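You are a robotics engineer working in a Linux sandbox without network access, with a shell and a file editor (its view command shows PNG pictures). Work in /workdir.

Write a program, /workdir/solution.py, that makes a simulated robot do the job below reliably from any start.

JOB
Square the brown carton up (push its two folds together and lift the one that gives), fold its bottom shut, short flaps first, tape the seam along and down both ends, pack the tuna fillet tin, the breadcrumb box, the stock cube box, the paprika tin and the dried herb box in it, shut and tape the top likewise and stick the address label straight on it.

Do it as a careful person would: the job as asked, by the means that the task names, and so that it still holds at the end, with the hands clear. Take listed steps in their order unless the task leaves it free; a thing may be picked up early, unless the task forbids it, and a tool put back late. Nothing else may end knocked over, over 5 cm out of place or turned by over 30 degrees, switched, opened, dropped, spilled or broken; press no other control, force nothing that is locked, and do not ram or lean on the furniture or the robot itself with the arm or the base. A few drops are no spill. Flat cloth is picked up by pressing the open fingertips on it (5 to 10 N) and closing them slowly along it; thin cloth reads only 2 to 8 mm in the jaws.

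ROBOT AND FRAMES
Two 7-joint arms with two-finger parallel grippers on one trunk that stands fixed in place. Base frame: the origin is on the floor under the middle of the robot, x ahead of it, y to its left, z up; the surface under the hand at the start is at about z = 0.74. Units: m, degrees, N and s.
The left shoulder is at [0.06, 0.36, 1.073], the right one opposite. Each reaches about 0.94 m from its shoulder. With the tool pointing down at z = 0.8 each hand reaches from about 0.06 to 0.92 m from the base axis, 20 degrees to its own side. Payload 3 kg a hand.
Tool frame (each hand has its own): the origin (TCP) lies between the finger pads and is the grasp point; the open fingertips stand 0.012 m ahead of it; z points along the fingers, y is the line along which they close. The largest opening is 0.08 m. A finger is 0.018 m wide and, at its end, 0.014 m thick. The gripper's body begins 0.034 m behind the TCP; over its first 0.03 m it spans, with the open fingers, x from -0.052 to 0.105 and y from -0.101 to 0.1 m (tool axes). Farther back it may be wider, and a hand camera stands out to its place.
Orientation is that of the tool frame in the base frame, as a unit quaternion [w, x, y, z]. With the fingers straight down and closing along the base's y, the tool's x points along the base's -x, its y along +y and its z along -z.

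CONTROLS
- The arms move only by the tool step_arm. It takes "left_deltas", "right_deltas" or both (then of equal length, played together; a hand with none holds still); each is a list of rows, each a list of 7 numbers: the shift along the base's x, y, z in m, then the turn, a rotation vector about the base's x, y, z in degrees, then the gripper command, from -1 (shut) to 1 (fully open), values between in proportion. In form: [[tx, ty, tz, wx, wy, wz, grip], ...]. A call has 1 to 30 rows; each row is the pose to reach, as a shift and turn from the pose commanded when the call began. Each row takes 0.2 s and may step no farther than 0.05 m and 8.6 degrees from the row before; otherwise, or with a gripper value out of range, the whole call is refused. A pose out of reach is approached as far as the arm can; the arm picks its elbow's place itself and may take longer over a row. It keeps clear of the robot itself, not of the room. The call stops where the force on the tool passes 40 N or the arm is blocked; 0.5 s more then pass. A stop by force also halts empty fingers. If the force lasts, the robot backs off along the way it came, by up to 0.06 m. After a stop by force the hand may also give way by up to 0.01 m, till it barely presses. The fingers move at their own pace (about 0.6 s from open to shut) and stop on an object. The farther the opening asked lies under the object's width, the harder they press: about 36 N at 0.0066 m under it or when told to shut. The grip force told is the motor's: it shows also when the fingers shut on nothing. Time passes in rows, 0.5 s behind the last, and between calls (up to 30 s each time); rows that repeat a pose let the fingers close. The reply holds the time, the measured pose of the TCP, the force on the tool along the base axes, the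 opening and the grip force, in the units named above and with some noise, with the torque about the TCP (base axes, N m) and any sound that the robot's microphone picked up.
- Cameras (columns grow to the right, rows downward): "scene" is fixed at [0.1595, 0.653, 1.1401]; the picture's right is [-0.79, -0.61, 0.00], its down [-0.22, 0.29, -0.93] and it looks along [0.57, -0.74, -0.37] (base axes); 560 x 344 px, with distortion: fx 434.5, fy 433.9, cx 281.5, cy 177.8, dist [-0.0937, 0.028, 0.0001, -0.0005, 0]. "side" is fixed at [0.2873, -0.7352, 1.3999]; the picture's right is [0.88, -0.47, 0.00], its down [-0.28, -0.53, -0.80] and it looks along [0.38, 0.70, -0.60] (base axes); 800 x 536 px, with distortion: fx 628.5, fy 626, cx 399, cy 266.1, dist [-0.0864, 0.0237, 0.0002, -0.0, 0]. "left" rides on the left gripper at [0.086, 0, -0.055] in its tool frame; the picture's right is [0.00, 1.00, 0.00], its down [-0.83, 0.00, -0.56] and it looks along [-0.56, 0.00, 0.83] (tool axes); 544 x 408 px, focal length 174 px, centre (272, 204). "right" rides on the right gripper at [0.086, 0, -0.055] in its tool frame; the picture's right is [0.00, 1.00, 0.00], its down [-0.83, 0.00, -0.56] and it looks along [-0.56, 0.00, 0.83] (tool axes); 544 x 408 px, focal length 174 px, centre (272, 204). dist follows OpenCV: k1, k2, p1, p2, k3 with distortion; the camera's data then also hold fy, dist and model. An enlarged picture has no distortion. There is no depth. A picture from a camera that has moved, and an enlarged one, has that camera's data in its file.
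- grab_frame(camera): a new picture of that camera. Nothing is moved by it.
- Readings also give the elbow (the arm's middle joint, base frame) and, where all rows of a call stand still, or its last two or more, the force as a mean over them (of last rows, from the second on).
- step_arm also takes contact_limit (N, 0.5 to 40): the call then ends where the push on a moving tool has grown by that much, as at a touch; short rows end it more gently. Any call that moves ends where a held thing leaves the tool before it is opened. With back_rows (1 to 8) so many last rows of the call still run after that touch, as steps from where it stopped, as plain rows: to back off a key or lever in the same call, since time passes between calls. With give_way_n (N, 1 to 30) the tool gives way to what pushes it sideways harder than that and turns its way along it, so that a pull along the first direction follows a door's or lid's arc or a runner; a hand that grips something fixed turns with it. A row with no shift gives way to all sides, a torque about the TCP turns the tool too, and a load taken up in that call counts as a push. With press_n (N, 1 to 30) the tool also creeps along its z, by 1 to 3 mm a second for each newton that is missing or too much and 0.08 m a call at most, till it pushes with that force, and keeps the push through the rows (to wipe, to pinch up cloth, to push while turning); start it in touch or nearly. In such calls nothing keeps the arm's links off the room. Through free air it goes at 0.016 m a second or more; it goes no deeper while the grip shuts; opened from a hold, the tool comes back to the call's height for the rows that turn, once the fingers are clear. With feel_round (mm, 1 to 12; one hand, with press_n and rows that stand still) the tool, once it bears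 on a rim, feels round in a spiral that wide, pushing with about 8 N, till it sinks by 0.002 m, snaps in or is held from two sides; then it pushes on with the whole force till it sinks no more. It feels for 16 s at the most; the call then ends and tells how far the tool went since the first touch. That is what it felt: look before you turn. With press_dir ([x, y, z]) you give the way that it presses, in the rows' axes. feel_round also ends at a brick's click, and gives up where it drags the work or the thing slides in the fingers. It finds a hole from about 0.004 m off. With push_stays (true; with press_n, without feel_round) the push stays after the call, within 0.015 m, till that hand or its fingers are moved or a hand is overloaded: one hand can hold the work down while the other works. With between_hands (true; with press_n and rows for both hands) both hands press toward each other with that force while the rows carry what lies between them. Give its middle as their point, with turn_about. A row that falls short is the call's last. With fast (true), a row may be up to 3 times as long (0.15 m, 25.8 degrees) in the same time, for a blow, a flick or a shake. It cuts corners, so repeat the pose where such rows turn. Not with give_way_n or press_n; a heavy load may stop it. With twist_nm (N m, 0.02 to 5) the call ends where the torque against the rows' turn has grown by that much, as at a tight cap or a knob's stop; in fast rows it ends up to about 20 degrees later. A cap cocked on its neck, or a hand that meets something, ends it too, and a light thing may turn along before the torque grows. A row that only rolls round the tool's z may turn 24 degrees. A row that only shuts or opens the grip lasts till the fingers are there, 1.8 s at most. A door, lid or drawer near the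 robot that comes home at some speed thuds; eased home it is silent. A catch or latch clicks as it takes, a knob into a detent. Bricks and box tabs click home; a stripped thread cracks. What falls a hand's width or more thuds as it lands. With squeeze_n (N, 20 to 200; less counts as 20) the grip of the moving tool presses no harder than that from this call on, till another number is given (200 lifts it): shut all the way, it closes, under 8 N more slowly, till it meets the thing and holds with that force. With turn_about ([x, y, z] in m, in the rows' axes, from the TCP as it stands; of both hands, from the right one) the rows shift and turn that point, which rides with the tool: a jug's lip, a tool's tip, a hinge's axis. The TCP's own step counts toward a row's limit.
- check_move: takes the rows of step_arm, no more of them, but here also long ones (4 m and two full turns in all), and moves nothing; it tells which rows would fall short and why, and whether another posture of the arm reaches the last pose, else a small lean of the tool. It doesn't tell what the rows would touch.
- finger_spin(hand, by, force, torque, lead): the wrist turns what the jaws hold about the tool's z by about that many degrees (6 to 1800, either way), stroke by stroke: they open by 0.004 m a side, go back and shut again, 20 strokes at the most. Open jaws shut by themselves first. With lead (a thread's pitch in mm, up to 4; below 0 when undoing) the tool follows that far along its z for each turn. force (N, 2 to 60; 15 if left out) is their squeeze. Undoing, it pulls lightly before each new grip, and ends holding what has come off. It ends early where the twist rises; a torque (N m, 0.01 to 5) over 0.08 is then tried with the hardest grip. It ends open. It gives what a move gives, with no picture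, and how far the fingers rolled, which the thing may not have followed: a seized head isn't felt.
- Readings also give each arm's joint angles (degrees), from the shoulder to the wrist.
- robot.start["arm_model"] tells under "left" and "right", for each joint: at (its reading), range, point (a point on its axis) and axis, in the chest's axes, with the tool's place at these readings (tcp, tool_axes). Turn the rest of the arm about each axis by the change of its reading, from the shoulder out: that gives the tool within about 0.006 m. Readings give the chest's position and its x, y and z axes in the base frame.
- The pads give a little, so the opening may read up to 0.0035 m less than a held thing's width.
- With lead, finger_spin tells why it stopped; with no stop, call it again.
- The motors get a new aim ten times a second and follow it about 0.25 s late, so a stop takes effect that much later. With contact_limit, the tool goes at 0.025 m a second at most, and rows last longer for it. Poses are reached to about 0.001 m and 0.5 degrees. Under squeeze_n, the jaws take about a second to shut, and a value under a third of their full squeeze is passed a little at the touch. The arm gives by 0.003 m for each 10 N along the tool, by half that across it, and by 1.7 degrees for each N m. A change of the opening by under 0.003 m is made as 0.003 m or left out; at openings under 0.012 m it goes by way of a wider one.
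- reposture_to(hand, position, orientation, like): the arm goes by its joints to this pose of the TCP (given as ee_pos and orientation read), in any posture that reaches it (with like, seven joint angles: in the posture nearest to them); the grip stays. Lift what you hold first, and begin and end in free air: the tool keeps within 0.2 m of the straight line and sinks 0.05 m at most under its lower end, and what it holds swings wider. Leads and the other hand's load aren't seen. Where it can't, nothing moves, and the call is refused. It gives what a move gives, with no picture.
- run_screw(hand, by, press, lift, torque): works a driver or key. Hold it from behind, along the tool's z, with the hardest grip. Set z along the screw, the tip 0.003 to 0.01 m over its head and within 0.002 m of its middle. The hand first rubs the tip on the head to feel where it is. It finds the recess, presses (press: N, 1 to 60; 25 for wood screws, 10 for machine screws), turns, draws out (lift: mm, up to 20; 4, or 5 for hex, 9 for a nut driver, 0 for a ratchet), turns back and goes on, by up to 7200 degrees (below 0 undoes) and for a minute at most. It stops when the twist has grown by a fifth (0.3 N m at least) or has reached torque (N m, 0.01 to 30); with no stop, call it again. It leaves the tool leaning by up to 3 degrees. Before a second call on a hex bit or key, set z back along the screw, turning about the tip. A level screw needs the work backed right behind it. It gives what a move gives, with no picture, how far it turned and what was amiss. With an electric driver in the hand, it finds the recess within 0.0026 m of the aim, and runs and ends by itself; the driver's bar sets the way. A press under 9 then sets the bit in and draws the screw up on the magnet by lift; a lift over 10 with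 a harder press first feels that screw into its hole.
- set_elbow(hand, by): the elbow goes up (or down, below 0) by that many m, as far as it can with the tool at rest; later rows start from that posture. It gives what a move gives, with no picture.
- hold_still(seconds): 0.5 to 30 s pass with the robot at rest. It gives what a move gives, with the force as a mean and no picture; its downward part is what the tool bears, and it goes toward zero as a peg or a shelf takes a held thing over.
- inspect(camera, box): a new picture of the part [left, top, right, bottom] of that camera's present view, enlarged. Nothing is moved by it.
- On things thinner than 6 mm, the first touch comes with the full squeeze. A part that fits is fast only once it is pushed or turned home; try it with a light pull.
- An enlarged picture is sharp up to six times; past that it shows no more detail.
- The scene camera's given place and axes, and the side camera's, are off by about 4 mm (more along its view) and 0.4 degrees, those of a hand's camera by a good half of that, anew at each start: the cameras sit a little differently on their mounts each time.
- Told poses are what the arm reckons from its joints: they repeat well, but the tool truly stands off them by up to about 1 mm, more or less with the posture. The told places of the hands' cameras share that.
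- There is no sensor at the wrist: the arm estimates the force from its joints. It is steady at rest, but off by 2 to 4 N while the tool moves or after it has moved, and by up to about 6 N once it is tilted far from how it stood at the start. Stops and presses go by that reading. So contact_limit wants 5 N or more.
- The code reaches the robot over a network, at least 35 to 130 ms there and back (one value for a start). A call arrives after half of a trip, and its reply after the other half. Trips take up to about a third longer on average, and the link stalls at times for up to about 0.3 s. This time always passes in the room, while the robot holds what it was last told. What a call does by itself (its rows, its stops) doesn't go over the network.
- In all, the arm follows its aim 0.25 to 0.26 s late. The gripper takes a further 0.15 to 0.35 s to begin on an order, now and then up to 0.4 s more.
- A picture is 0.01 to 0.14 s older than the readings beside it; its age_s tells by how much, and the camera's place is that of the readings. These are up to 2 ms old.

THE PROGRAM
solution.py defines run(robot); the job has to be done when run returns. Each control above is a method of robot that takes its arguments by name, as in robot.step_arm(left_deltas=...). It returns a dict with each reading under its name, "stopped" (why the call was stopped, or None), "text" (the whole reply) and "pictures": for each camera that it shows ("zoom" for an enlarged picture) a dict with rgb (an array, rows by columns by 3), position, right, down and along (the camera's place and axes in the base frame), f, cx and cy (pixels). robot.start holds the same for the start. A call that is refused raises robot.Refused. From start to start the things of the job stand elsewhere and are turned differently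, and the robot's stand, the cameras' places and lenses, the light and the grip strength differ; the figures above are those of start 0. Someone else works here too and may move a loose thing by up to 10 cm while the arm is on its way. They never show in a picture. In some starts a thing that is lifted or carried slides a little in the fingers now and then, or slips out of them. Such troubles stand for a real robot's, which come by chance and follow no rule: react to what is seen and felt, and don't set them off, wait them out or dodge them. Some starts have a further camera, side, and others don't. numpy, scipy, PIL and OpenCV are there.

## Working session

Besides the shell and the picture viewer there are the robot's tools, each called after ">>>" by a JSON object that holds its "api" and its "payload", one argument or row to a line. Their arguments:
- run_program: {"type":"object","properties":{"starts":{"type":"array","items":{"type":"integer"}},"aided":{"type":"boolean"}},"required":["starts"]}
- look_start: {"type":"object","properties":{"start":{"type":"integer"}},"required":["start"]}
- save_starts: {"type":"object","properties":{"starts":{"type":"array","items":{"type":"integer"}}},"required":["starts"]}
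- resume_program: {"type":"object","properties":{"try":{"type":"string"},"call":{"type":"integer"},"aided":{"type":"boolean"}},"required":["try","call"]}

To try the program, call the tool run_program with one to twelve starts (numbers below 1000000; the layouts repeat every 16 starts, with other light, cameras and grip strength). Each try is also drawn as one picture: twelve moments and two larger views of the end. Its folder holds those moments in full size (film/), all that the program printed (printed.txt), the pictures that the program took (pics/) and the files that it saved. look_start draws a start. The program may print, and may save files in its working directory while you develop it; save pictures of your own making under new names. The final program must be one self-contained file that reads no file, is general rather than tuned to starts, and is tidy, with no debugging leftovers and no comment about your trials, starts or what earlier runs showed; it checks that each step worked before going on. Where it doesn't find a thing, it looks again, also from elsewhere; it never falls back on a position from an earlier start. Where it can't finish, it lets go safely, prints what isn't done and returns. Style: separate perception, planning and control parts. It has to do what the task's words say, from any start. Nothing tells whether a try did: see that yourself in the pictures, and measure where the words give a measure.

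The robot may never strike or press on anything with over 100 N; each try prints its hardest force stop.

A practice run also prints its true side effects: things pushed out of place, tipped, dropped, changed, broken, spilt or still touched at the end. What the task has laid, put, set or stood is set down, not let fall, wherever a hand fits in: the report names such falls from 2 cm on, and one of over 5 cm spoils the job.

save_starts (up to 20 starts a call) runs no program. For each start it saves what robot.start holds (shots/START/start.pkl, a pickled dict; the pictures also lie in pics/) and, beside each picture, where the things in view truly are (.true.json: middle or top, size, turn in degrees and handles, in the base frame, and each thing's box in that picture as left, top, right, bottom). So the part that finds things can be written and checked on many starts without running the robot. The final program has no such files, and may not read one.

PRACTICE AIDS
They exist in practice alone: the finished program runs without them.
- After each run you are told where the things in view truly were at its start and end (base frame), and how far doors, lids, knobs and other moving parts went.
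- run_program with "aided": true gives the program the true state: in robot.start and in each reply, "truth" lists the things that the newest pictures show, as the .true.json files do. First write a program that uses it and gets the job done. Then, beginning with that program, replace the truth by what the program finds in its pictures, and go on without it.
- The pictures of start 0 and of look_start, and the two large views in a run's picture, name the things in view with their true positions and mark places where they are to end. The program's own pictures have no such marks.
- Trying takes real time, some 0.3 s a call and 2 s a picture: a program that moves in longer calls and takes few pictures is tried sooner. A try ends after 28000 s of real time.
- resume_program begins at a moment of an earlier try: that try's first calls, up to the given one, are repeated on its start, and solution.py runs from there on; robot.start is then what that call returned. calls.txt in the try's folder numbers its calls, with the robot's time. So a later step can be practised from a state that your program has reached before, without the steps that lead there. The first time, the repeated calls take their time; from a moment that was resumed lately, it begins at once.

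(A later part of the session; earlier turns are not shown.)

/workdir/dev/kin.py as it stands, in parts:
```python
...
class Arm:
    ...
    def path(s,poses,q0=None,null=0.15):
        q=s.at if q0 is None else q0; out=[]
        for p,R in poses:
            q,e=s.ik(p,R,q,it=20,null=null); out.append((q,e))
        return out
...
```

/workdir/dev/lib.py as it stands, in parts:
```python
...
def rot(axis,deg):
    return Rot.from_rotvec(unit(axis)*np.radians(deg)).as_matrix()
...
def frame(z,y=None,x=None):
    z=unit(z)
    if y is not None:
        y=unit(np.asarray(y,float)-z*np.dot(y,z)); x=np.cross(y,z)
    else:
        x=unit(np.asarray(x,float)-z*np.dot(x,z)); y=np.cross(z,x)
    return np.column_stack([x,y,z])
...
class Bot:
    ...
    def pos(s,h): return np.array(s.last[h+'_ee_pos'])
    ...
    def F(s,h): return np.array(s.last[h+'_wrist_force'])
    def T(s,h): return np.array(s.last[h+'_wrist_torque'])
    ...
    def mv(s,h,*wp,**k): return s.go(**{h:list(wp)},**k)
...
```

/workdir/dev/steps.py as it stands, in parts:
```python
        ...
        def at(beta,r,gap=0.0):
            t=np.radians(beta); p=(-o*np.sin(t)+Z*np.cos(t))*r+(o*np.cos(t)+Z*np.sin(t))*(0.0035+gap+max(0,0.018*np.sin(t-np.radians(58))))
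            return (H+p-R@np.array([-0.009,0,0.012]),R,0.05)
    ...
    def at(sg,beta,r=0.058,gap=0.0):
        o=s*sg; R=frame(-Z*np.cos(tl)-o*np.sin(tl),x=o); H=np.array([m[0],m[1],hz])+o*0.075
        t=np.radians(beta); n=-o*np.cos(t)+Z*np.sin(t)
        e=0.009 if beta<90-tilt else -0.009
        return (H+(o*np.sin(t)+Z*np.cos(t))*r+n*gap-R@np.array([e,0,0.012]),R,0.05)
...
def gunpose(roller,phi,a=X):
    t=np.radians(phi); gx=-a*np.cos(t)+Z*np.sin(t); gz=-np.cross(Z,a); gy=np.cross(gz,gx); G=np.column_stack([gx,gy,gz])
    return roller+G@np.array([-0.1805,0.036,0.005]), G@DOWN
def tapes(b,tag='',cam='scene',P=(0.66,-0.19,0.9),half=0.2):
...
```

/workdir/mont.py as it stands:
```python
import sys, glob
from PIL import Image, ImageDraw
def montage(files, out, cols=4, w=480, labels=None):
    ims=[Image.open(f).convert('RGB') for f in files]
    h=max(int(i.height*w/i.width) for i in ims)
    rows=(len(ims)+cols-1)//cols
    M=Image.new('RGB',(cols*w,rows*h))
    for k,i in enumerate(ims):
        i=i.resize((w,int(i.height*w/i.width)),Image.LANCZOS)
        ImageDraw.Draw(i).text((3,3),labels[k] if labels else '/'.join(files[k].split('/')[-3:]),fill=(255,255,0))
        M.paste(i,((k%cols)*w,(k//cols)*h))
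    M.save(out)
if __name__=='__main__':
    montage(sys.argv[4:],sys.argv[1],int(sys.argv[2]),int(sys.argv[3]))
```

View /workdir/v/a.png

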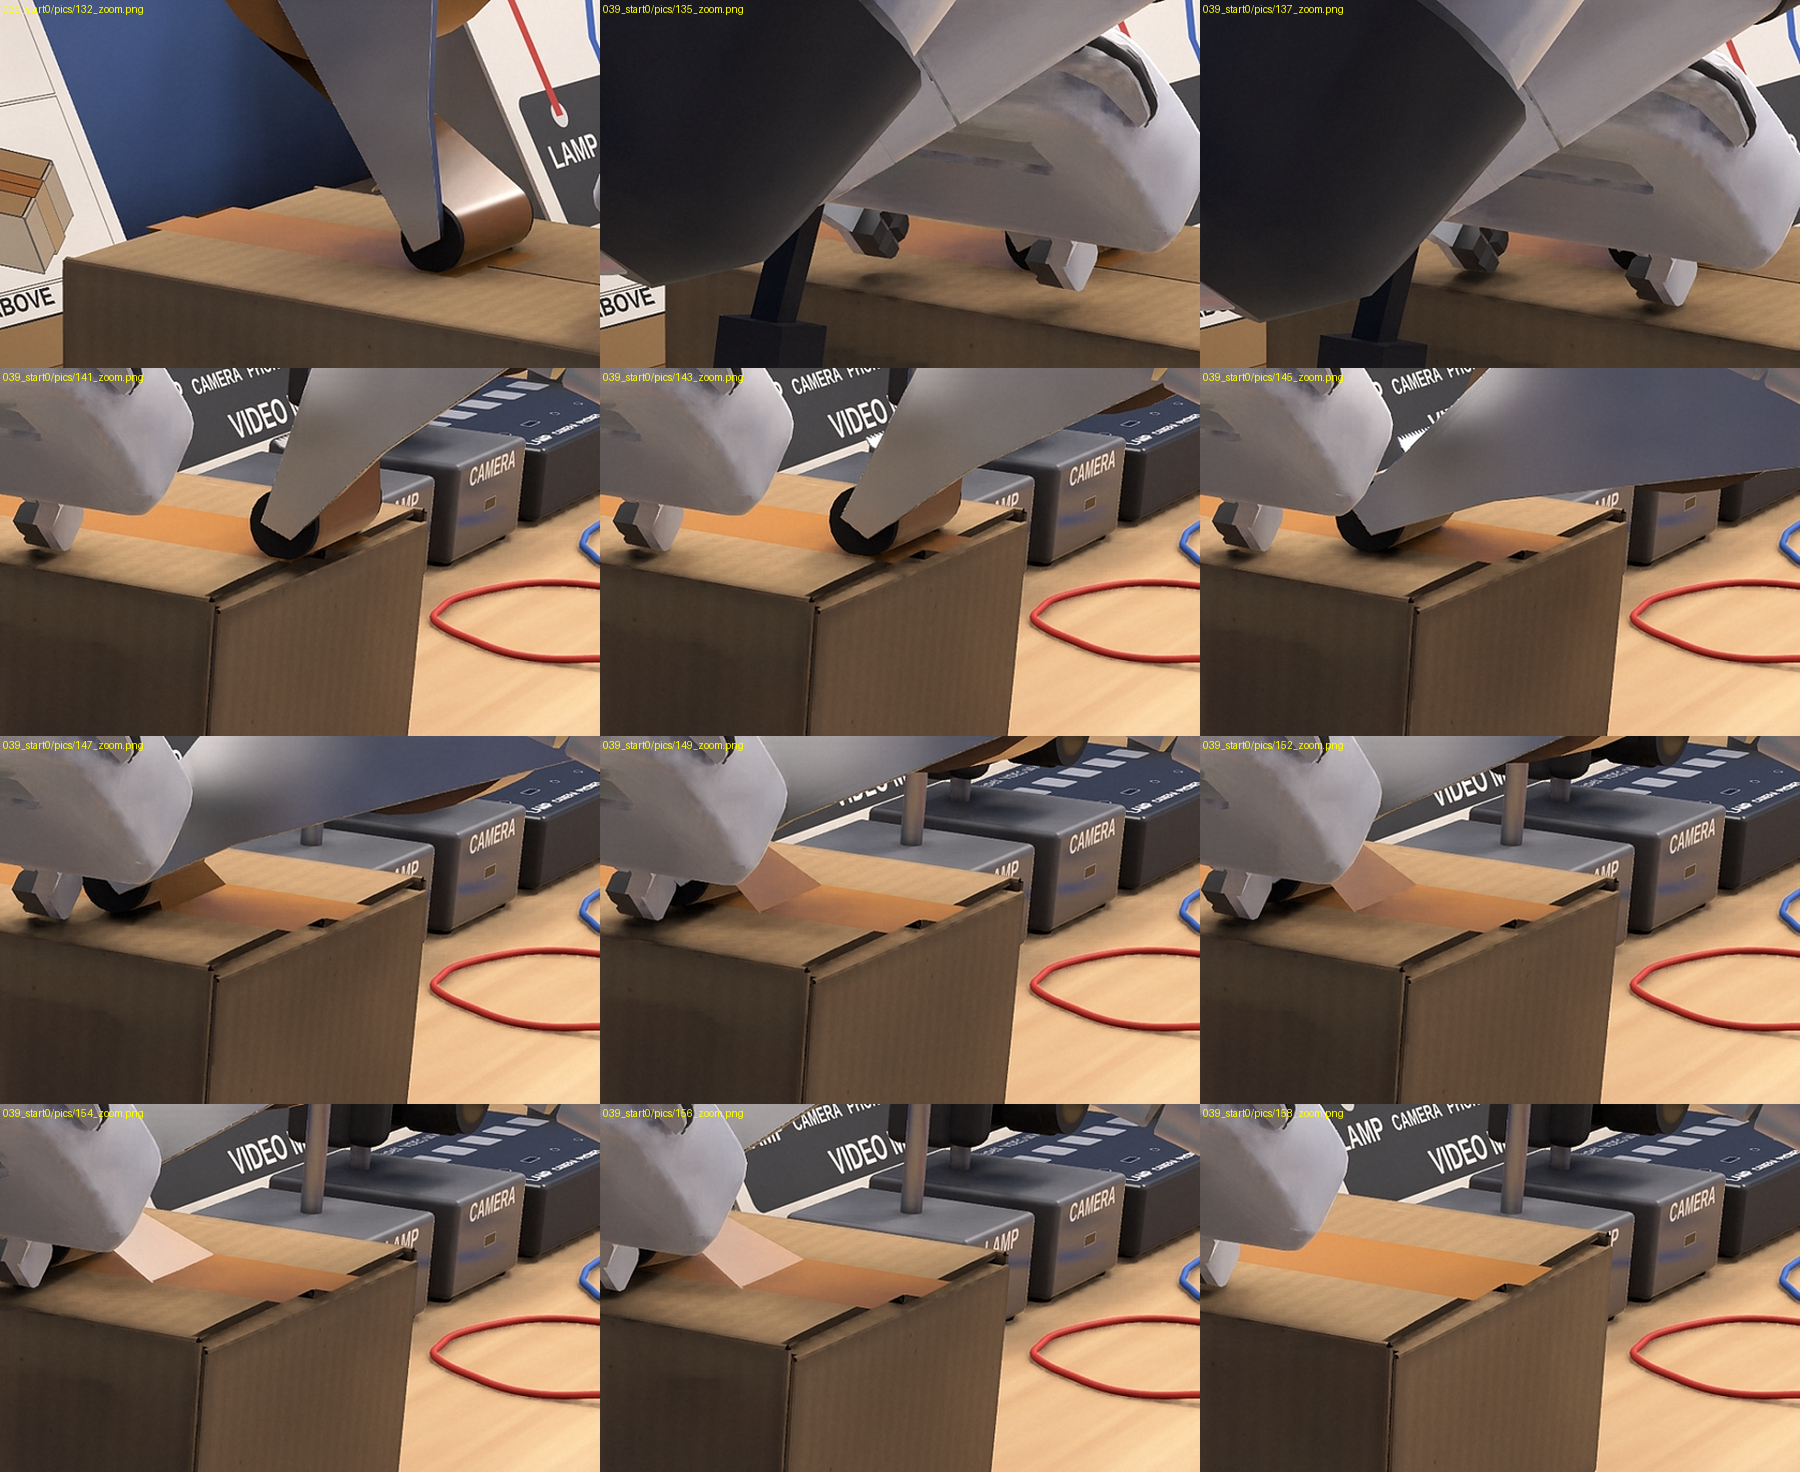

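```bash
cd /workdir; cat > solution.py <<'EOF'
import sys; sys.path.insert(0,'/workdir/dev')
from steps import *
def run(robot):
    b=Bot(robot); b.verbose=False
    c=np.array([0.6625,-0.1855,0.912]); a=rot(Z,1)@X; s=np.cross(Z,a)
    def log(t,P=(0.72,-0.19,0.92)):
        b.at('scene',P,0.1); G=b.truth.get('red tape gun',{}); T=b.truth
        print(t,'FL',b.F('left'),'FR',b.F('right'),b.T('right'),b.pos('right'),G.get('centre'),T.get('brown carton',{}).get('centre'),b.last['stopped'],[l for l in b.last['text'].split('\n') if 'hear' in l.lower()])
    far=c+a*(0.1118+0.012)
    g=lambda p,phi=-95:gunpose(p+s*0.003,phi,a)
    b.mv('right',g(far-s*0.1+Z*0.025),g(far+a*0.008+Z*0.025),g(far+a*0.01-Z*0.04),hold=1)
    d=-0.009
    b.mv('right',g(far+a*d-Z*0.04),v=0.003,hold=2)
    b.mv('right',g(far+a*d-Z*0.005),v=0.005)
    e=c+a*0.1118
    b.mv('right',*[g(e+0.003*(a*np.cos(t)+Z*np.sin(t))) for t in np.radians([0,45,90])],g(e-a*0.02+Z*0.005),v=0.003)
    b.mv('right',g(e-a*0.12+Z*0.005),v=0.008,hold=1); log('top2')
    R=frame(-Z-s,x=s); P=c+s*0.055+a*0.02-R@np.array([0.009,0,0.012])
    p=b.pos('left')
    b.mv('left',(p+Z*0.02-a*0.02,),(p+Z*0.05+s*0.15-a*0.03,),(P+Z*0.03+s*0.06,R,0.06),(P+Z*0.01,))
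    b.mv('left',(P-Z*0.003,),v=0.004,hold=1); log('left on')
    n=c-a*0.1118; N=(0.55,-0.19,0.89); F=-150
    b.mv('right',g(n+a*0.02+Z*0.002,F),v=0.008,w=4); log('near',N)
    b.mv('right',g(n-a*0.004+Z*0.002,F),g(n-a*0.012-Z*0.002,F),g(n-a*0.012-Z*0.008,F),v=0.003); log('edge',N)
    b.mv('right',g(n-a*0.004-Z*0.012,F),v=0.003); log('in',N)
    b.mv('right',g(n-a*0.004-Z*0.03,F),v=0.005); log('down',N)
    b.mv('right',g(n-a*0.004-Z*0.06,F),v=0.005); log('down',N)
    for phi in(-140,-130,-120,-110):
        b.mv('right',g(n-a*(0.004+max(0,phi+130)*0.0004)-Z*0.06,phi),w=3,hold=2); log(phi,N)
    b.mv('right',g(n-a*0.04-Z*0.06,phi),v=0.005); log('away',N)
    b.mv('right',g(n-a*0.04+Z*0.07-s*0.15,phi)); log('away',N)
EOF
```

```text
(no output)
```

>>> {"api": "resume_program", "payload": {
  "try": "036_start0",
  "call": 92,
  "aided": true
}}

```text
start 0: the program ran to its end; ended at 207 s after 32 calls; force stops 1, the hardest at 44 N; side effects: rk carton front bottom is still touched; rk gun is still touched; picture: runs/040_start0/film.png
truly, at the start (base frame, m): brown carton middle [0.739, -0.123, 0.744], turned -105.0 degrees; tuna fillet tin middle [0.571, 0.208, 0.753], turned 135.0 degrees; brown carton inside top [0.701, -0.113, 0.82], turned -105.0 degrees; breadcrumb box middle [0.733, 0.211, 0.756], turned 93.0 degrees; stock cube box middle [0.557, 0.097, 0.752], turned -92.0 degrees; paprika tin middle [0.637, 0.083, 0.755], turned -93.0 degrees; dried herb box middle [0.75, 0.07, 0.753], turned -89.0 degrees; address label middle [0.843, 0.168, 0.815], turned -107.0 degrees; brown carton back bottom flap middle [0.621, -0.247, 0.753], turned to 0.0 degrees (shut 90.0, open 0.0); brown carton right bottom flap middle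 [0.616, -0.282, 0.746], turned to -0.0 degrees (shut 90.0, open 0.0); brown carton front bottom flap middle [0.658, -0.102, 0.744], turned to 0.0 degrees (shut 90.0, open 0.0); slim hot pepper tuna can middle [0.605, 0.363, 0.768], turned -65.0 degrees; brown carton left bottom flap middle [0.671, -0.069, 0.75], turned to 0.0 degrees (shut 90.0, open 0.0); brown carton back wall middle [0.702, -0.268, 0.753], turned to 178.0 degrees (shut 90.0, open 0.0); brown carton right wall middle [0.693, -0.302, 0.746], turned to 2.0 degrees (shut 90.0, open 0.0); slim sweet corn tuna can middle [0.605, 0.445, 0.768], turned -125.0 degrees
truly, at the end (base frame, m): brown carton middle [0.698, -0.096, 0.863], turned -168.0 degrees; tuna fillet tin middle [0.571, 0.208, 0.753], turned 135.0 degrees; brown carton inside top [0.714, -0.172, 0.903], turned -168.0 degrees; breadcrumb box middle [0.733, 0.211, 0.756], turned 93.0 degrees; stock cube box middle [0.557, 0.097, 0.752], turned -92.0 degrees; paprika tin middle [0.637, 0.083, 0.755], turned -93.0 degrees; dried herb box middle [0.75, 0.07, 0.753], turned -89.0 degrees; address label middle [0.843, 0.168, 0.815], turned -107.0 degrees; brown carton front bottom flap middle [0.706, -0.134, 0.909], turned to 90.3 degrees (shut 90.0, open 0.0); red tape gun middle [0.514, -0.345, 1.136], turned -1.0 degrees; brown carton right bottom flap middle [0.639, -0.189, 0.905], turned to 90.0 degrees (shut 90.0, open 0.0); brown carton back bottom flap middle [0.716, -0.211, 0.909], turned to 90.2 degrees (shut 90.0, open 0.0); brown carton left bottom flap middle [0.783, -0.155, 0.905], turned to 90.0 degrees (shut 90.0, open 0.0); brown carton right wall middle [0.602, -0.196, 0.863], turned to 87.5 degrees (shut 90.0, open 0.0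); brown carton back wall middle [0.724, -0.248, 0.863], turned to 92.5 degrees (shut 90.0, open 0.0); brown carton front top flap middle [0.699, -0.097, 0.78], turned to 1.5 degrees (shut 90.0, open 0.0)
truly, parts that move: brown carton back bottom flap turns from 90 (shut) to 0 (open) degrees: 0 at the start, 0 to 90.3 on the way, 90.2 at the end; brown carton right bottom flap turns from 90 (shut) to 0 (open) degrees: -0 at the start, -0 to 90 on the way, 90 at the end; brown carton front bottom flap turns from 90 (shut) to 0 (open) degrees: 0 at the start, 0 to 90.3 on the way, 90.3 at the end; brown carton left bottom flap turns from 90 (shut) to 0 (open) degrees: 0 at the start, 0 to 90 on the way, 90 at the end; brown carton back wall turns from 90 (shut) to 0 (open) degrees: 178 at the start, 92.5 to 178 on the way, 92.5 at the end; brown carton right wall turns from 90 (shut) to 0 (open) degrees: 2 at the start, 2 to 87.5 on the way, 87.5 at the end; brown carton right top flap turns from 90 (shut) to 0 (open) degrees: 0 at the start, 0 to 0 on the way, 0 at the end; brown carton left wall turns from 90 (shut) to 0 (open) degrees: 87.4 at the start, 87.4 to 87.4 on the way, 87.4 at the end
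top2 FL [-0.1 -2.6 11. ] FR [1.2 3.2 3.6] [ 0.08  0.02 -0.15] [ 0.675  -0.1864  1.1045] [0.696, -0.19, 1.068] [0.664, -0.109, 0.863] None ['heard: rip, rip']
left on FL [-3.  -0.8 15.3] FR [0.7 1.4 4.3] [-0.1   0.07 -0.12] [ 0.6747 -0.1865  1.1045] [0.695, -0.191, 1.068] [0.664, -0.111, 0.863] None []
near FL [-2.4 -1.4 15.4] FR [ 0.   2.4 -0.2] [-0.11 -0.42 -0.28] [ 0.433  -0.1909  1.0356] [0.474, -0.195, 1.033] [0.664, -0.111, 0.863] None []
edge FL [-2.8 -1.3 15.7] FR [-1.   2.3 -3.4] [-0.08  0.22 -0.2 ] [ 0.4006 -0.1913  1.025 ] [0.441, -0.195, 1.02] [0.664, -0.111, 0.863] None ['heard: rip']
in FL [ 2.2 -2.5 14.5] FR [-12.2   1.4   5. ] [-0.16  0.36 -0.37] [ 0.4056 -0.1911  1.0227] [0.446, -0.195, 1.018] [0.667, -0.11, 0.863] None ['heard: rip']
down FL [ 7.1 -0.6 12.4] FR [-18.4   0.4  15.4] [ 0.08 -0.91 -0.26] [ 0.4042 -0.1907  1.0085] [0.444, -0.195, 1.007] [0.672, -0.107, 0.863] None []
down FL [ 6.1  0.  13.1] FR [-20.8  -1.7  17.3] [ 0.   -1.91 -0.62] [ 0.4046 -0.191   0.9787] [0.442, -0.196, 0.985] [0.682, -0.104, 0.863] None []
-140 FL [ 6.4  1.9 12.3] FR [-23.2  -4.   20.8] [-0.03 -1.97 -0.94] [ 0.4278 -0.1917  1.0032] [0.467, -0.196, 1.004] [0.69, -0.099, 0.863] None []
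-130 FL [-1.6 -2.6  3.2] FR [-0.7  2.4 -4.2] [ 0.02  0.07 -0.26] [ 0.4454 -0.1924  1.0148] [0.483, -0.197, 1.0] [0.698, -0.096, 0.863] stopped in row 4 (right hand): the force on the tool passed its limit at 44 N (the readings are from after the stop); the commanded pose is now the measured one []
-120 FL [-1.7 -2.6  2.8] FR [-1.1  2.4 -6.8] [ 0.28  0.11 -0.25] [ 0.4836 -0.191   1.0273] [0.518, -0.195, 1.004] [0.698, -0.097, 0.863] None []
-110 FL [-1.9 -2.5  2.8] FR [-1.8  1.7 -4.8] [ 0.12  0.13 -0.35] [ 0.5105 -0.1892  1.0352] [0.54, -0.194, 1.006] [0.698, -0.097, 0.863] None []
away FL [-1.7 -2.3  3.1] FR [ 0.5  2.3 -5.8] [ 0.11  0.06 -0.04] [ 0.4828 -0.1902  1.0347] [0.512, -0.194, 1.005] [0.698, -0.097, 0.863] None []
away FL [-2.8 -1.9  3.9] FR [-0.1  1.  -4.5] [ 0.    0.16 -0.16] [ 0.485  -0.3406  1.165 ] [0.514, -0.345, 1.136] [0.698, -0.096, 0.863] None ['heard: snap']
```

```bash
cd /workdir; python mont.py v/a.png 3 600 $(ls runs/040_start0/pics/*.png | tail -11)
```

```text
(no output)
```

View /workdir/v/a.png

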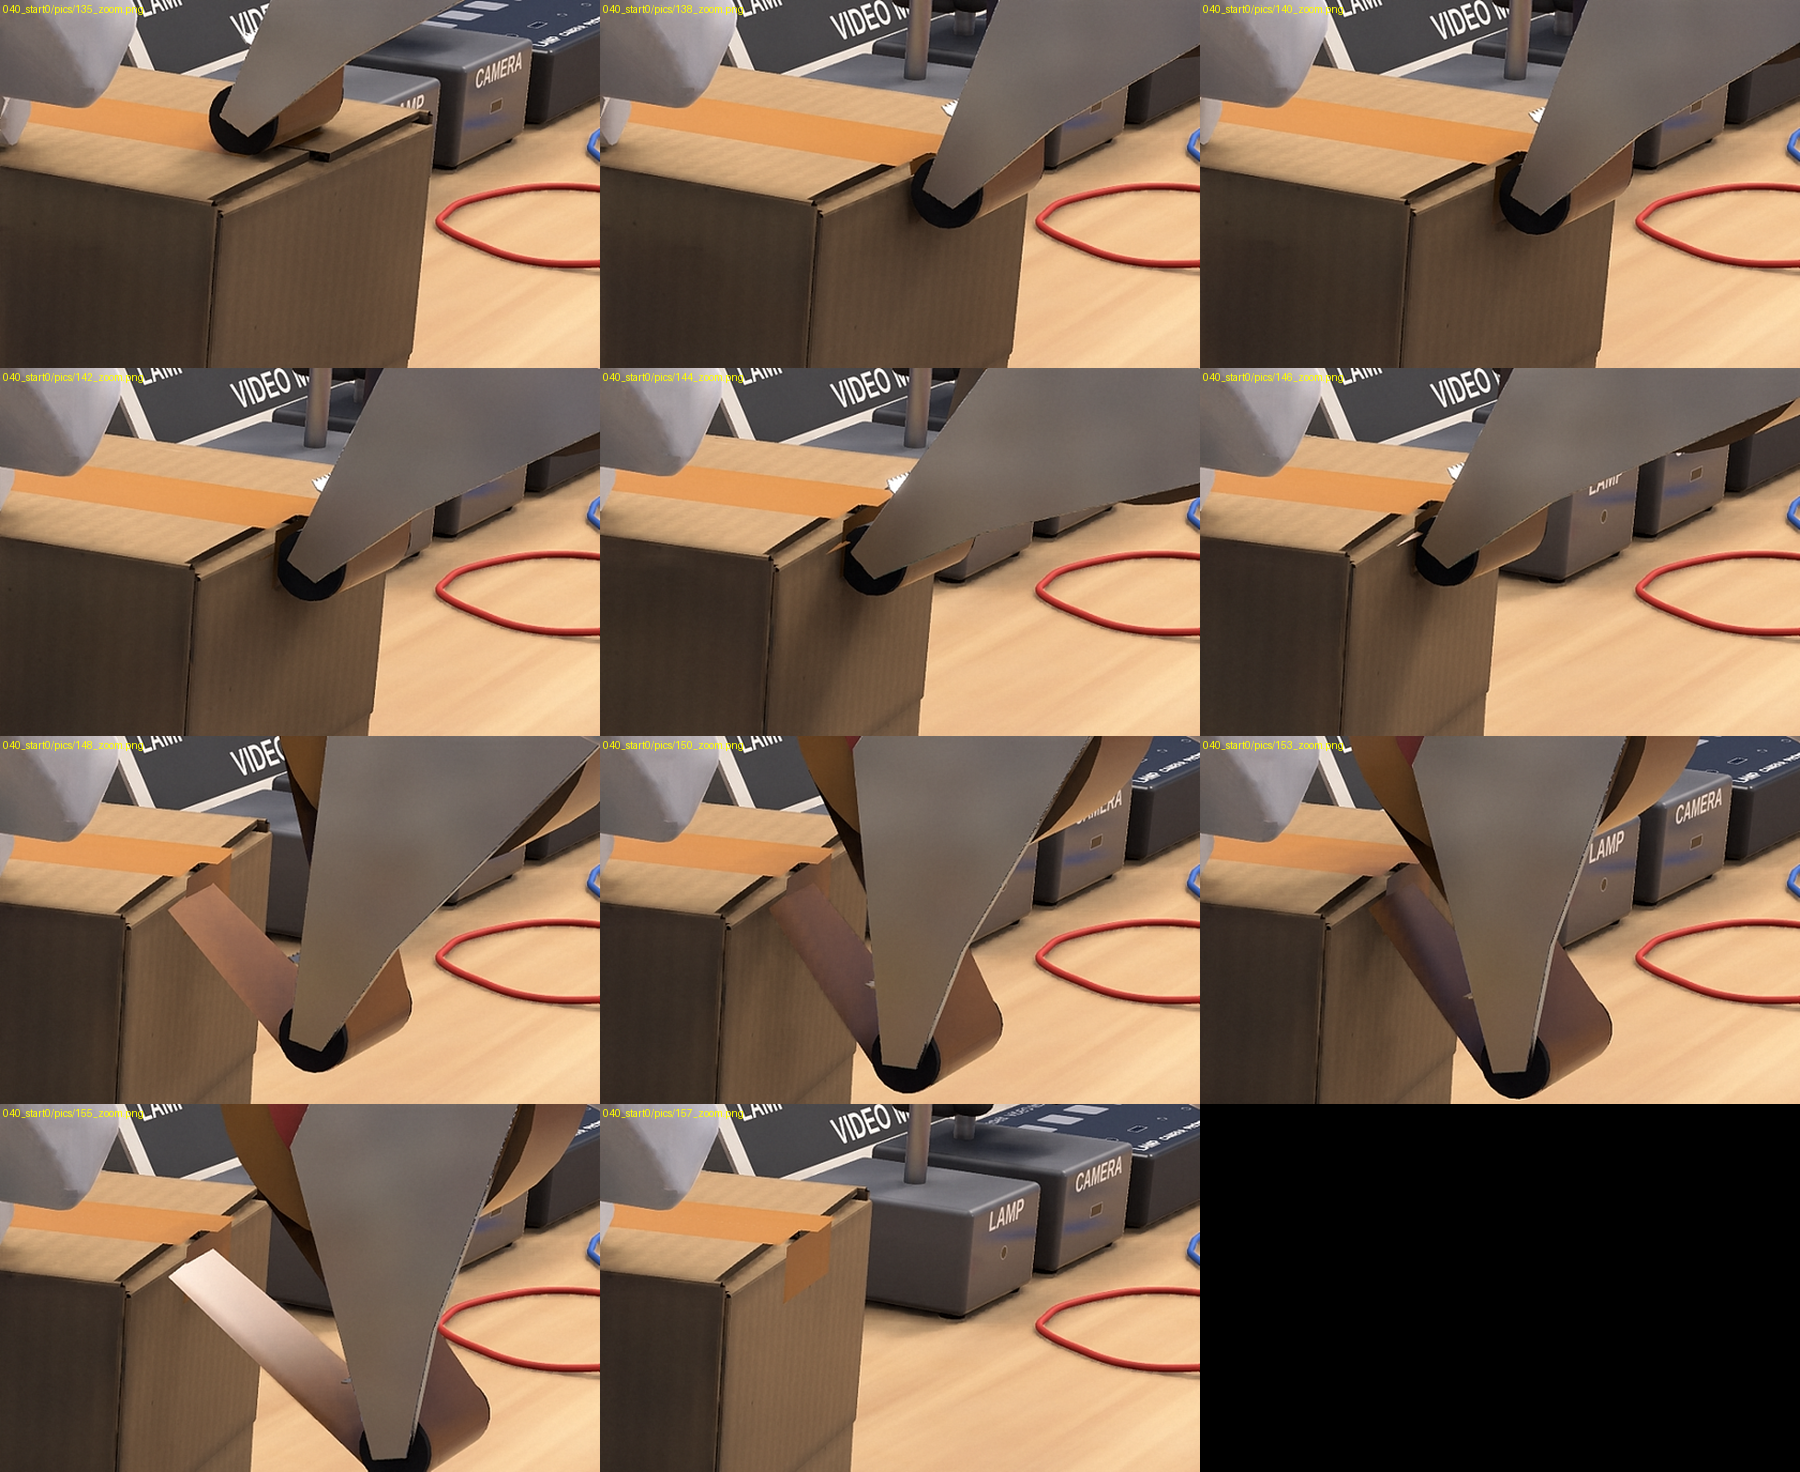

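```bash
cd /workdir; python - <<'EOF'
from PIL import Image
ims=[Image.open(f'runs/040_start0/pics/{n}_zoom.png') for n in (138,140,142,144)]
print(ims[0].size)
M=Image.new('RGB',(1600,1400))
for i,im in enumerate(ims):
    w,h=im.size; M.paste(im.crop((int(w*.33),int(h*.15),int(w*.73),int(h*.72))).resize((800,700),Image.LANCZOS),((i%2)*800,(i//2)*700))
M.save('v/a.png')
EOF
```

```text
(560, 344)
```

View /workdir/v/a.png

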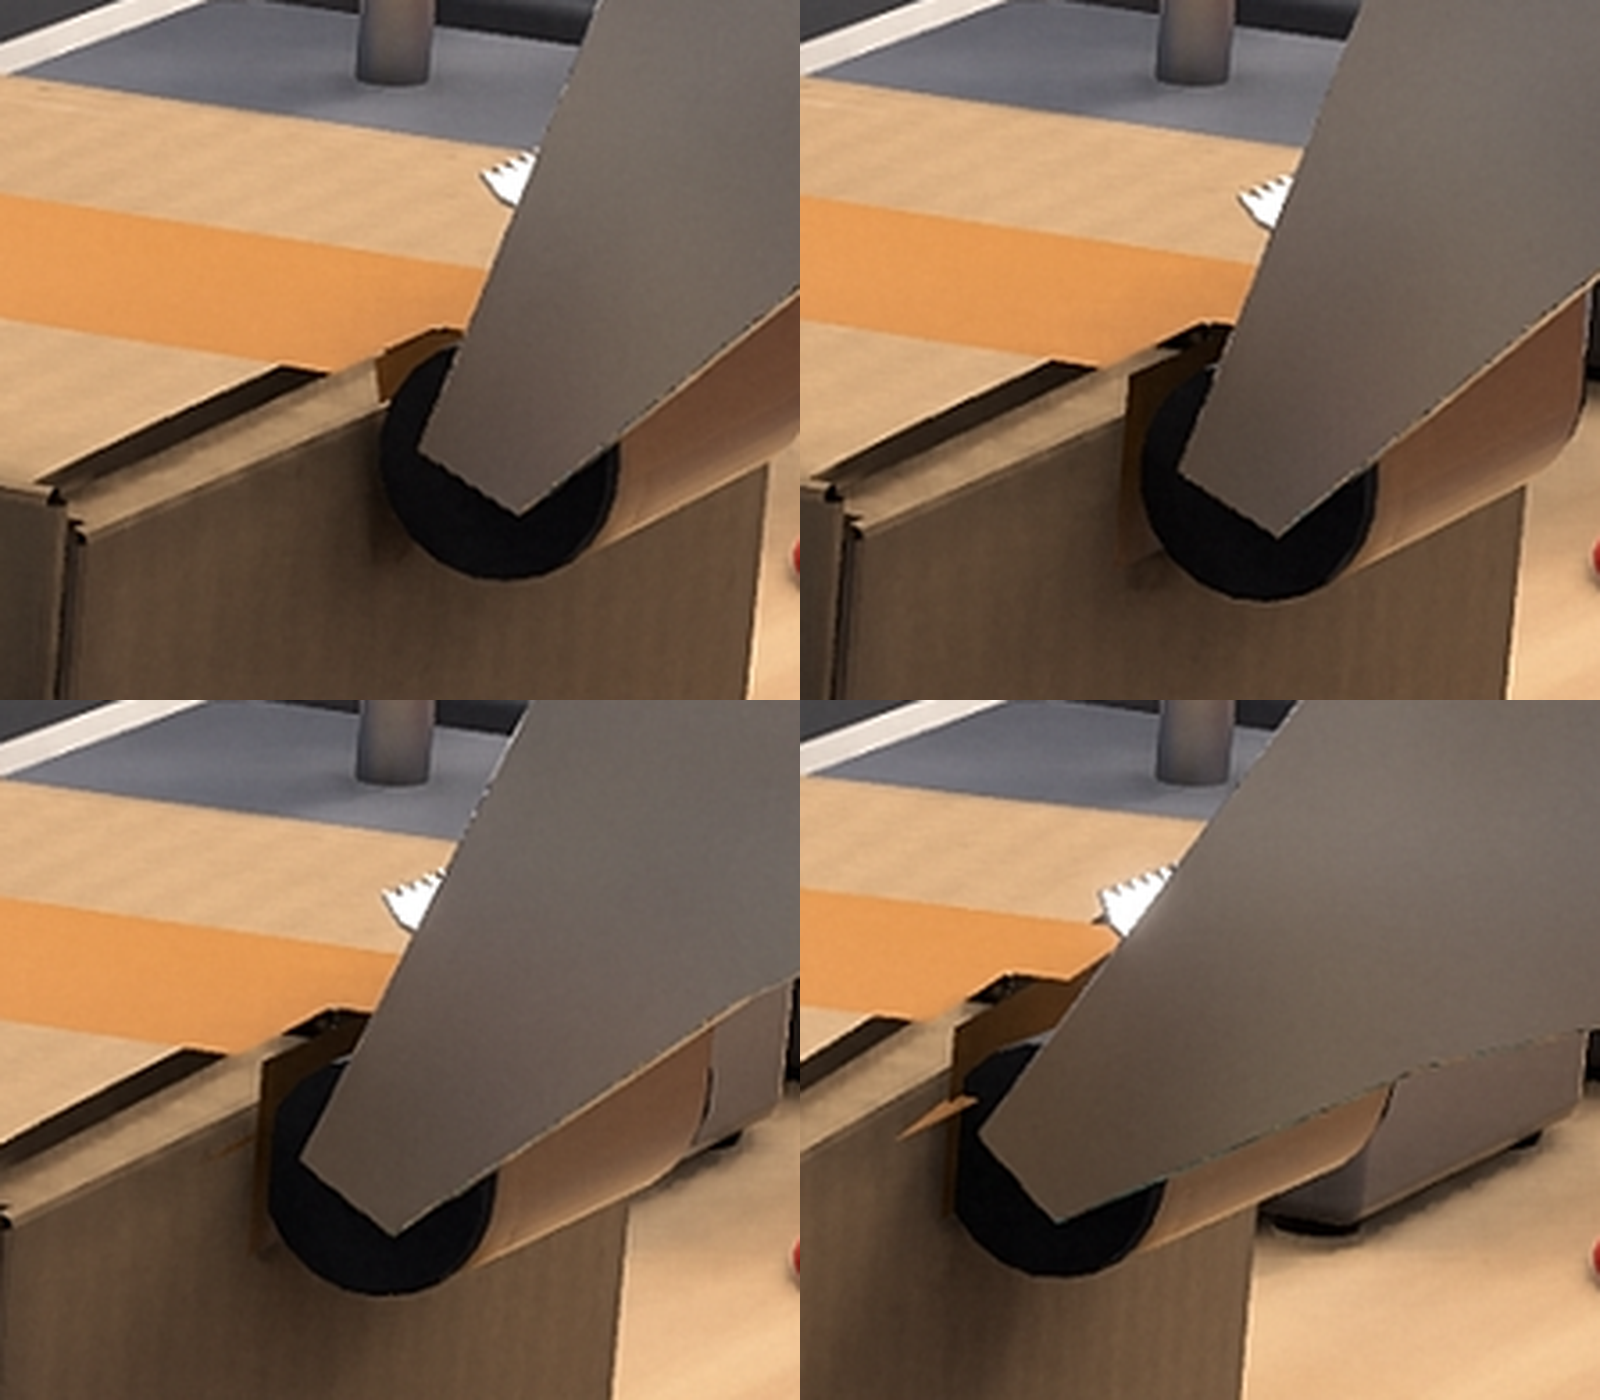

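```bash
cd /workdir; sed -i 's/G@np.array(\[-0.1805,0.036,0.005\])/G@np.array([-0.1775,0.033,0.008])/' dev/steps.py
cat > solution.py <<'EOF'
import sys; sys.path.insert(0,'/workdir/dev')
from steps import *
def run(robot):
    b=Bot(robot); b.verbose=False
    c=np.array([0.6625,-0.1855,0.912]); a=rot(Z,1)@X; s=np.cross(Z,a)
    def log(t,P=(0.72,-0.19,0.92)):
        b.at('scene',P,0.08); G=b.truth.get('red tape gun',{}); T=b.truth
        print(t,'FL',b.F('left'),'FR',b.F('right'),b.T('right'),b.pos('right'),G.get('centre'),T.get('brown carton',{}).get('centre'),b.last['stopped'],[l for l in b.last['text'].split('\n') if 'hear' in l.lower()])
    far=c+a*(0.1118+0.012)
    g=lambda p,phi=-95:gunpose(p,phi,a)
    b.mv('right',g(far-s*0.1+Z*0.025),g(far+a*0.008+Z*0.025),g(far+a*0.01-Z*0.04),hold=1)
    d=-0.006
    b.mv('right',g(far+a*d-Z*0.04),v=0.003,hold=2); log('far')
    b.mv('right',g(far+a*d-Z*0.005),v=0.005)
    e=c+a*0.1118
    b.mv('right',*[g(e+0.006*(a*np.cos(t)+Z*np.sin(t))) for t in np.radians([0,45,90])],g(e-a*0.02+Z*0.008),v=0.003)
    b.mv('right',g(e-a*0.12+Z*0.008),v=0.008,hold=1); log('top2')
    R=frame(-Z-s,x=s); P=c+s*0.055+a*0.02-R@np.array([0.009,0,0.012])
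    p=b.pos('left')
    b.mv('left',(p+Z*0.02-a*0.02,),(p+Z*0.05+s*0.15-a*0.03,),(P+Z*0.03+s*0.06,R,0.06),(P+Z*0.01,))
    b.mv('left',(P-Z*0.003,),v=0.004,hold=1); log('left on')
    n=c-a*0.1118; N=(0.55,-0.19,0.88); F=-140
    b.mv('right',g(n+a*0.02+Z*0.006,F),v=0.008,w=4); log('near',N)
    b.mv('right',g(n-a*0.004+Z*0.006,F),g(n-a*0.014+Z*0.0,F),g(n-a*0.014-Z*0.018,F),v=0.003); log('edge',N)
    b.mv('right',g(n-a*0.009-Z*0.02,F),v=0.003); log('in',N)
    b.mv('right',g(n-a*0.009-Z*0.035,F),v=0.005); log('down',N)
    b.mv('right',g(n-a*0.009-Z*0.05,F),v=0.005); log('down',N)
    for phi in(-130,-120,-110,-100):
        b.mv('right',g(n-a*(0.009+max(0,phi+130)*0.0004)-Z*0.05,phi),w=3,hold=2); log(phi,N)
    b.mv('right',g(n-a*0.02-Z*0.07,phi),v=0.005); log('away',N)
    b.mv('right',g(n-a*0.06-Z*0.07,phi),v=0.005); log('away',N)
    b.mv('right',g(n-a*0.06+Z*0.07-s*0.15,phi)); log('away',N)
EOF
```

```text
(no output)
```

>>> {"api": "resume_program", "payload": {
  "try": "036_start0",
  "call": 92,
  "aided": true
}}

```text
start 0: the program ran to its end; ended at 209 s after 34 calls; force stops 1, the hardest at 42 N; side effects: rk carton front bottom is still touched; rk gun is still touched; picture: runs/041_start0/film.png
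truly, at the start (base frame, m): brown carton middle [0.739, -0.123, 0.744], turned -105.0 degrees; tuna fillet tin middle [0.571, 0.208, 0.753], turned 135.0 degrees; brown carton inside top [0.701, -0.113, 0.82], turned -105.0 degrees; breadcrumb box middle [0.733, 0.211, 0.756], turned 93.0 degrees; stock cube box middle [0.557, 0.097, 0.752], turned -92.0 degrees; paprika tin middle [0.637, 0.083, 0.755], turned -93.0 degrees; dried herb box middle [0.75, 0.07, 0.753], turned -89.0 degrees; address label middle [0.843, 0.168, 0.815], turned -107.0 degrees; brown carton back bottom flap middle [0.621, -0.247, 0.753], turned to 0.0 degrees (shut 90.0, open 0.0); brown carton right bottom flap middle [0.616, -0.282, 0.746], turned to -0.0 degrees (shut 90.0, open 0.0); brown carton front bottom flap middle [0.658, -0.102, 0.744], turned to 0.0 degrees (shut 90.0, open 0.0); slim hot pepper tuna can middle [0.605, 0.363, 0.768], turned -65.0 degrees; brown carton left bottom flap middle [0.671, -0.069, 0.75], turned to 0.0 degrees (shut 90.0, open 0.0); brown carton back wall middle [0.702, -0.268, 0.753], turned to 178.0 degrees (shut 90.0, open 0.0); brown carton right wall middle [0.693, -0.302, 0.746], turned to 2.0 degrees (shut 90.0, open 0.0); slim sweet corn tuna can middle [0.605, 0.445, 0.768], turned -125.0 degrees
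truly, at the end (base frame, m): brown carton middle [0.673, -0.111, 0.863], turned -178.0 degrees; tuna fillet tin middle [0.571, 0.208, 0.753], turned 135.0 degrees; brown carton inside top [0.677, -0.187, 0.903], turned -178.0 degrees; breadcrumb box middle [0.733, 0.211, 0.756], turned 93.0 degrees; stock cube box middle [0.557, 0.097, 0.752], turned -92.0 degrees; paprika tin middle [0.637, 0.083, 0.755], turned -93.0 degrees; dried herb box middle [0.75, 0.07, 0.753], turned -89.0 degrees; address label middle [0.843, 0.168, 0.815], turned -107.0 degrees; brown carton front bottom flap middle [0.675, -0.149, 0.909], turned to 90.3 degrees (shut 90.0, open 0.0); red tape gun middle [0.518, -0.352, 1.132], turned -7.0 degrees; brown carton left bottom flap middle [0.747, -0.183, 0.905], turned to 90.0 degrees (shut 90.0, open 0.0); brown carton back bottom flap middle [0.672, -0.226, 0.909], turned to 90.3 degrees (shut 90.0, open 0.0); brown carton right bottom flap middle [0.6, -0.192, 0.905], turned to 90.0 degrees (shut 90.0, open 0.0); brown carton front top flap middle [0.673, -0.112, 0.78], turned to 1.3 degrees (shut 90.0, open 0.0); brown carton back wall middle [0.673, -0.264, 0.864], turned to 92.5 degrees (shut 90.0, open 0.0); brown carton right wall middle [0.562, -0.192, 0.863], turned to 87.5 degrees (shut 90.0, open 0.0)
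truly, parts that move: brown carton back bottom flap turns from 90 (shut) to 0 (open) degrees: 0 at the start, 0 to 90.4 on the way, 90.3 at the end; brown carton right bottom flap turns from 90 (shut) to 0 (open) degrees: -0 at the start, -0 to 90.1 on the way, 90 at the end; brown carton front bottom flap turns from 90 (shut) to 0 (open) degrees: 0 at the start, 0 to 90.3 on the way, 90.3 at the end; brown carton left bottom flap turns from 90 (shut) to 0 (open) degrees: 0 at the start, 0 to 90.1 on the way, 90 at the end; brown carton back wall turns from 90 (shut) to 0 (open) degrees: 178 at the start, 92.5 to 178 on the way, 92.5 at the end; brown carton right wall turns from 90 (shut) to 0 (open) degrees: 2 at the start, 2 to 87.5 on the way, 87.5 at the end; brown carton right top flap turns from 90 (shut) to 0 (open) degrees: 0 at the start, 0 to 0 on the way, 0 at the end; brown carton left wall turns from 90 (shut) to 0 (open) degrees: 87.4 at the start, 87.4 to 87.4 on the way, 87.4 at the end
far FL [-0.6 -3.  10.4] FR [ 4.7  3.1 -4.9] [ 0.15 -0.77 -0.25] [ 0.7992 -0.1913  1.0525] [0.821, -0.195, 1.016] [0.664, -0.109, 0.863] None ['heard: rip']
top2 FL [ 0.1 -3.2  9.9] FR [1.7 2.8 2.6] [ 0.12 -0.04 -0.13] [ 0.6728 -0.1923  1.1047] [0.694, -0.196, 1.068] [0.664, -0.109, 0.863] None ['heard: rip, rip']
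left on FL [-4.1 -1.  13.6] FR [0.  1.9 4.4] [-0.18  0.14 -0.29] [ 0.6724 -0.1928  1.1046] [0.693, -0.197, 1.068] [0.664, -0.111, 0.863] None []
near FL [-3.5 -2.  14.1] FR [ 1.8  3.3 -0.3] [ 0.08 -0.43 -0.09] [ 0.4569 -0.1966  1.058 ] [0.496, -0.2, 1.049] [0.664, -0.111, 0.863] None ['heard: rip, rip, rip']
edge FL [-3.1 -2.1 14. ] FR [-1.1  1.5 -3.1] [-0.07  0.19 -0.21] [ 0.4219 -0.1977  1.0332] [0.462, -0.201, 1.021] [0.664, -0.111, 0.863] None ['heard: rip, rip']
in FL [-1.9 -2.9 13.6] FR [-5.3  2.1 -2.2] [-0.17  0.72 -0.37] [ 0.4256 -0.1969  1.0309] [0.465, -0.201, 1.018] [0.665, -0.111, 0.863] None ['heard: rip']
down FL [-1.9 -3.1 13.6] FR [-4.4  2.4 -2.9] [-0.13  0.67 -0.33] [ 0.426  -0.1967  1.0164] [0.465, -0.2, 1.004] [0.665, -0.111, 0.863] None []
down FL [-2.2 -2.3 14.2] FR [-5.9  2.1 -2.1] [-0.14  0.6  -0.36] [ 0.4257 -0.1969  1.0009] [0.465, -0.201, 0.988] [0.665, -0.111, 0.863] None ['heard: rip']
-130 FL [-0.5 -3.2 13.5] FR [-5.7  2.  -6.5] [ 0.14  0.71 -0.42] [ 0.4518 -0.1967  1.0182] [0.488, -0.2, 0.999] [0.665, -0.111, 0.863] None ['heard: snap']
-120 FL [-0.3 -3.2 13.3] FR [-7.4  1.7 -3.3] [ 0.18  0.77 -0.56] [ 0.4768 -0.1958  1.0325] [0.509, -0.2, 1.007] [0.665, -0.111, 0.863] None []
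-110 FL [ 0.2 -2.1 12.7] FR [-12.6   0.3   8.6] [ 0.03  0.96 -0.43] [ 0.5017 -0.195   1.0438] [0.529, -0.199, 1.013] [0.665, -0.11, 0.863] None []
-100 FL [ 0.3 -2.3 12.5] FR [-11.4   0.4  12.7] [ 0.25  0.88 -0.3 ] [ 0.5295 -0.1942  1.0491] [0.549, -0.198, 1.013] [0.665, -0.11, 0.863] None []
away FL [-1.6 -0.7  2.8] FR [-2.7  1.9 -0.5] [ 0.01  0.16 -0.11] [ 0.5304 -0.1927  1.0426] [0.55, -0.197, 1.009] [0.673, -0.11, 0.863] stopped in row 5 (right hand): the force on the tool passed its limit at 42 N (the readings are from after the stop); the commanded pose is now the measured one []
away FL [-1.9 -0.7  4.1] FR [ 1.8  0.2 -4.3] [0.04 0.06 0.07] [ 0.4928 -0.197   1.0217] [0.516, -0.201, 0.991] [0.673, -0.11, 0.863] None []
away FL [-1.7 -0.8  5. ] FR [ 0.4  4.2 -7.2] [ 0.34  0.01 -0.2 ] [ 0.4954 -0.3465  1.1625] [0.518, -0.351, 1.132] [0.673, -0.111, 0.863] None []
```

```bash
cd /workdir; python mont.py v/a.png 3 560 $(ls runs/041_start0/pics/*.png | tail -11 | head -6) $(ls runs/041_start0/pics/*.png | tail -3); tail -24 runs/041_start0/calls.txt | tr '\n' ';'
```

```text
103 187.5 s step_arm;104 187.5 s inspect;105 191.7 s step_arm;106 191.8 s inspect;107 192.8 s step_arm;108 192.8 s inspect;109 194.0 s step_arm;110 194.1 s inspect;111 195.3 s step_arm;112 195.3 s inspect;113 197.1 s step_arm;114 197.2 s inspect;115 199.0 s step_arm;116 199.0 s inspect;117 200.8 s step_arm;118 200.9 s inspect;119 202.6 s step_arm;120 202.7 s inspect;121 204.2 s step_arm;122 204.2 s inspect;123 206.6 s step_arm;124 206.7 s inspect;125 208.5 s step_arm;126 208.5 s inspect;
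```

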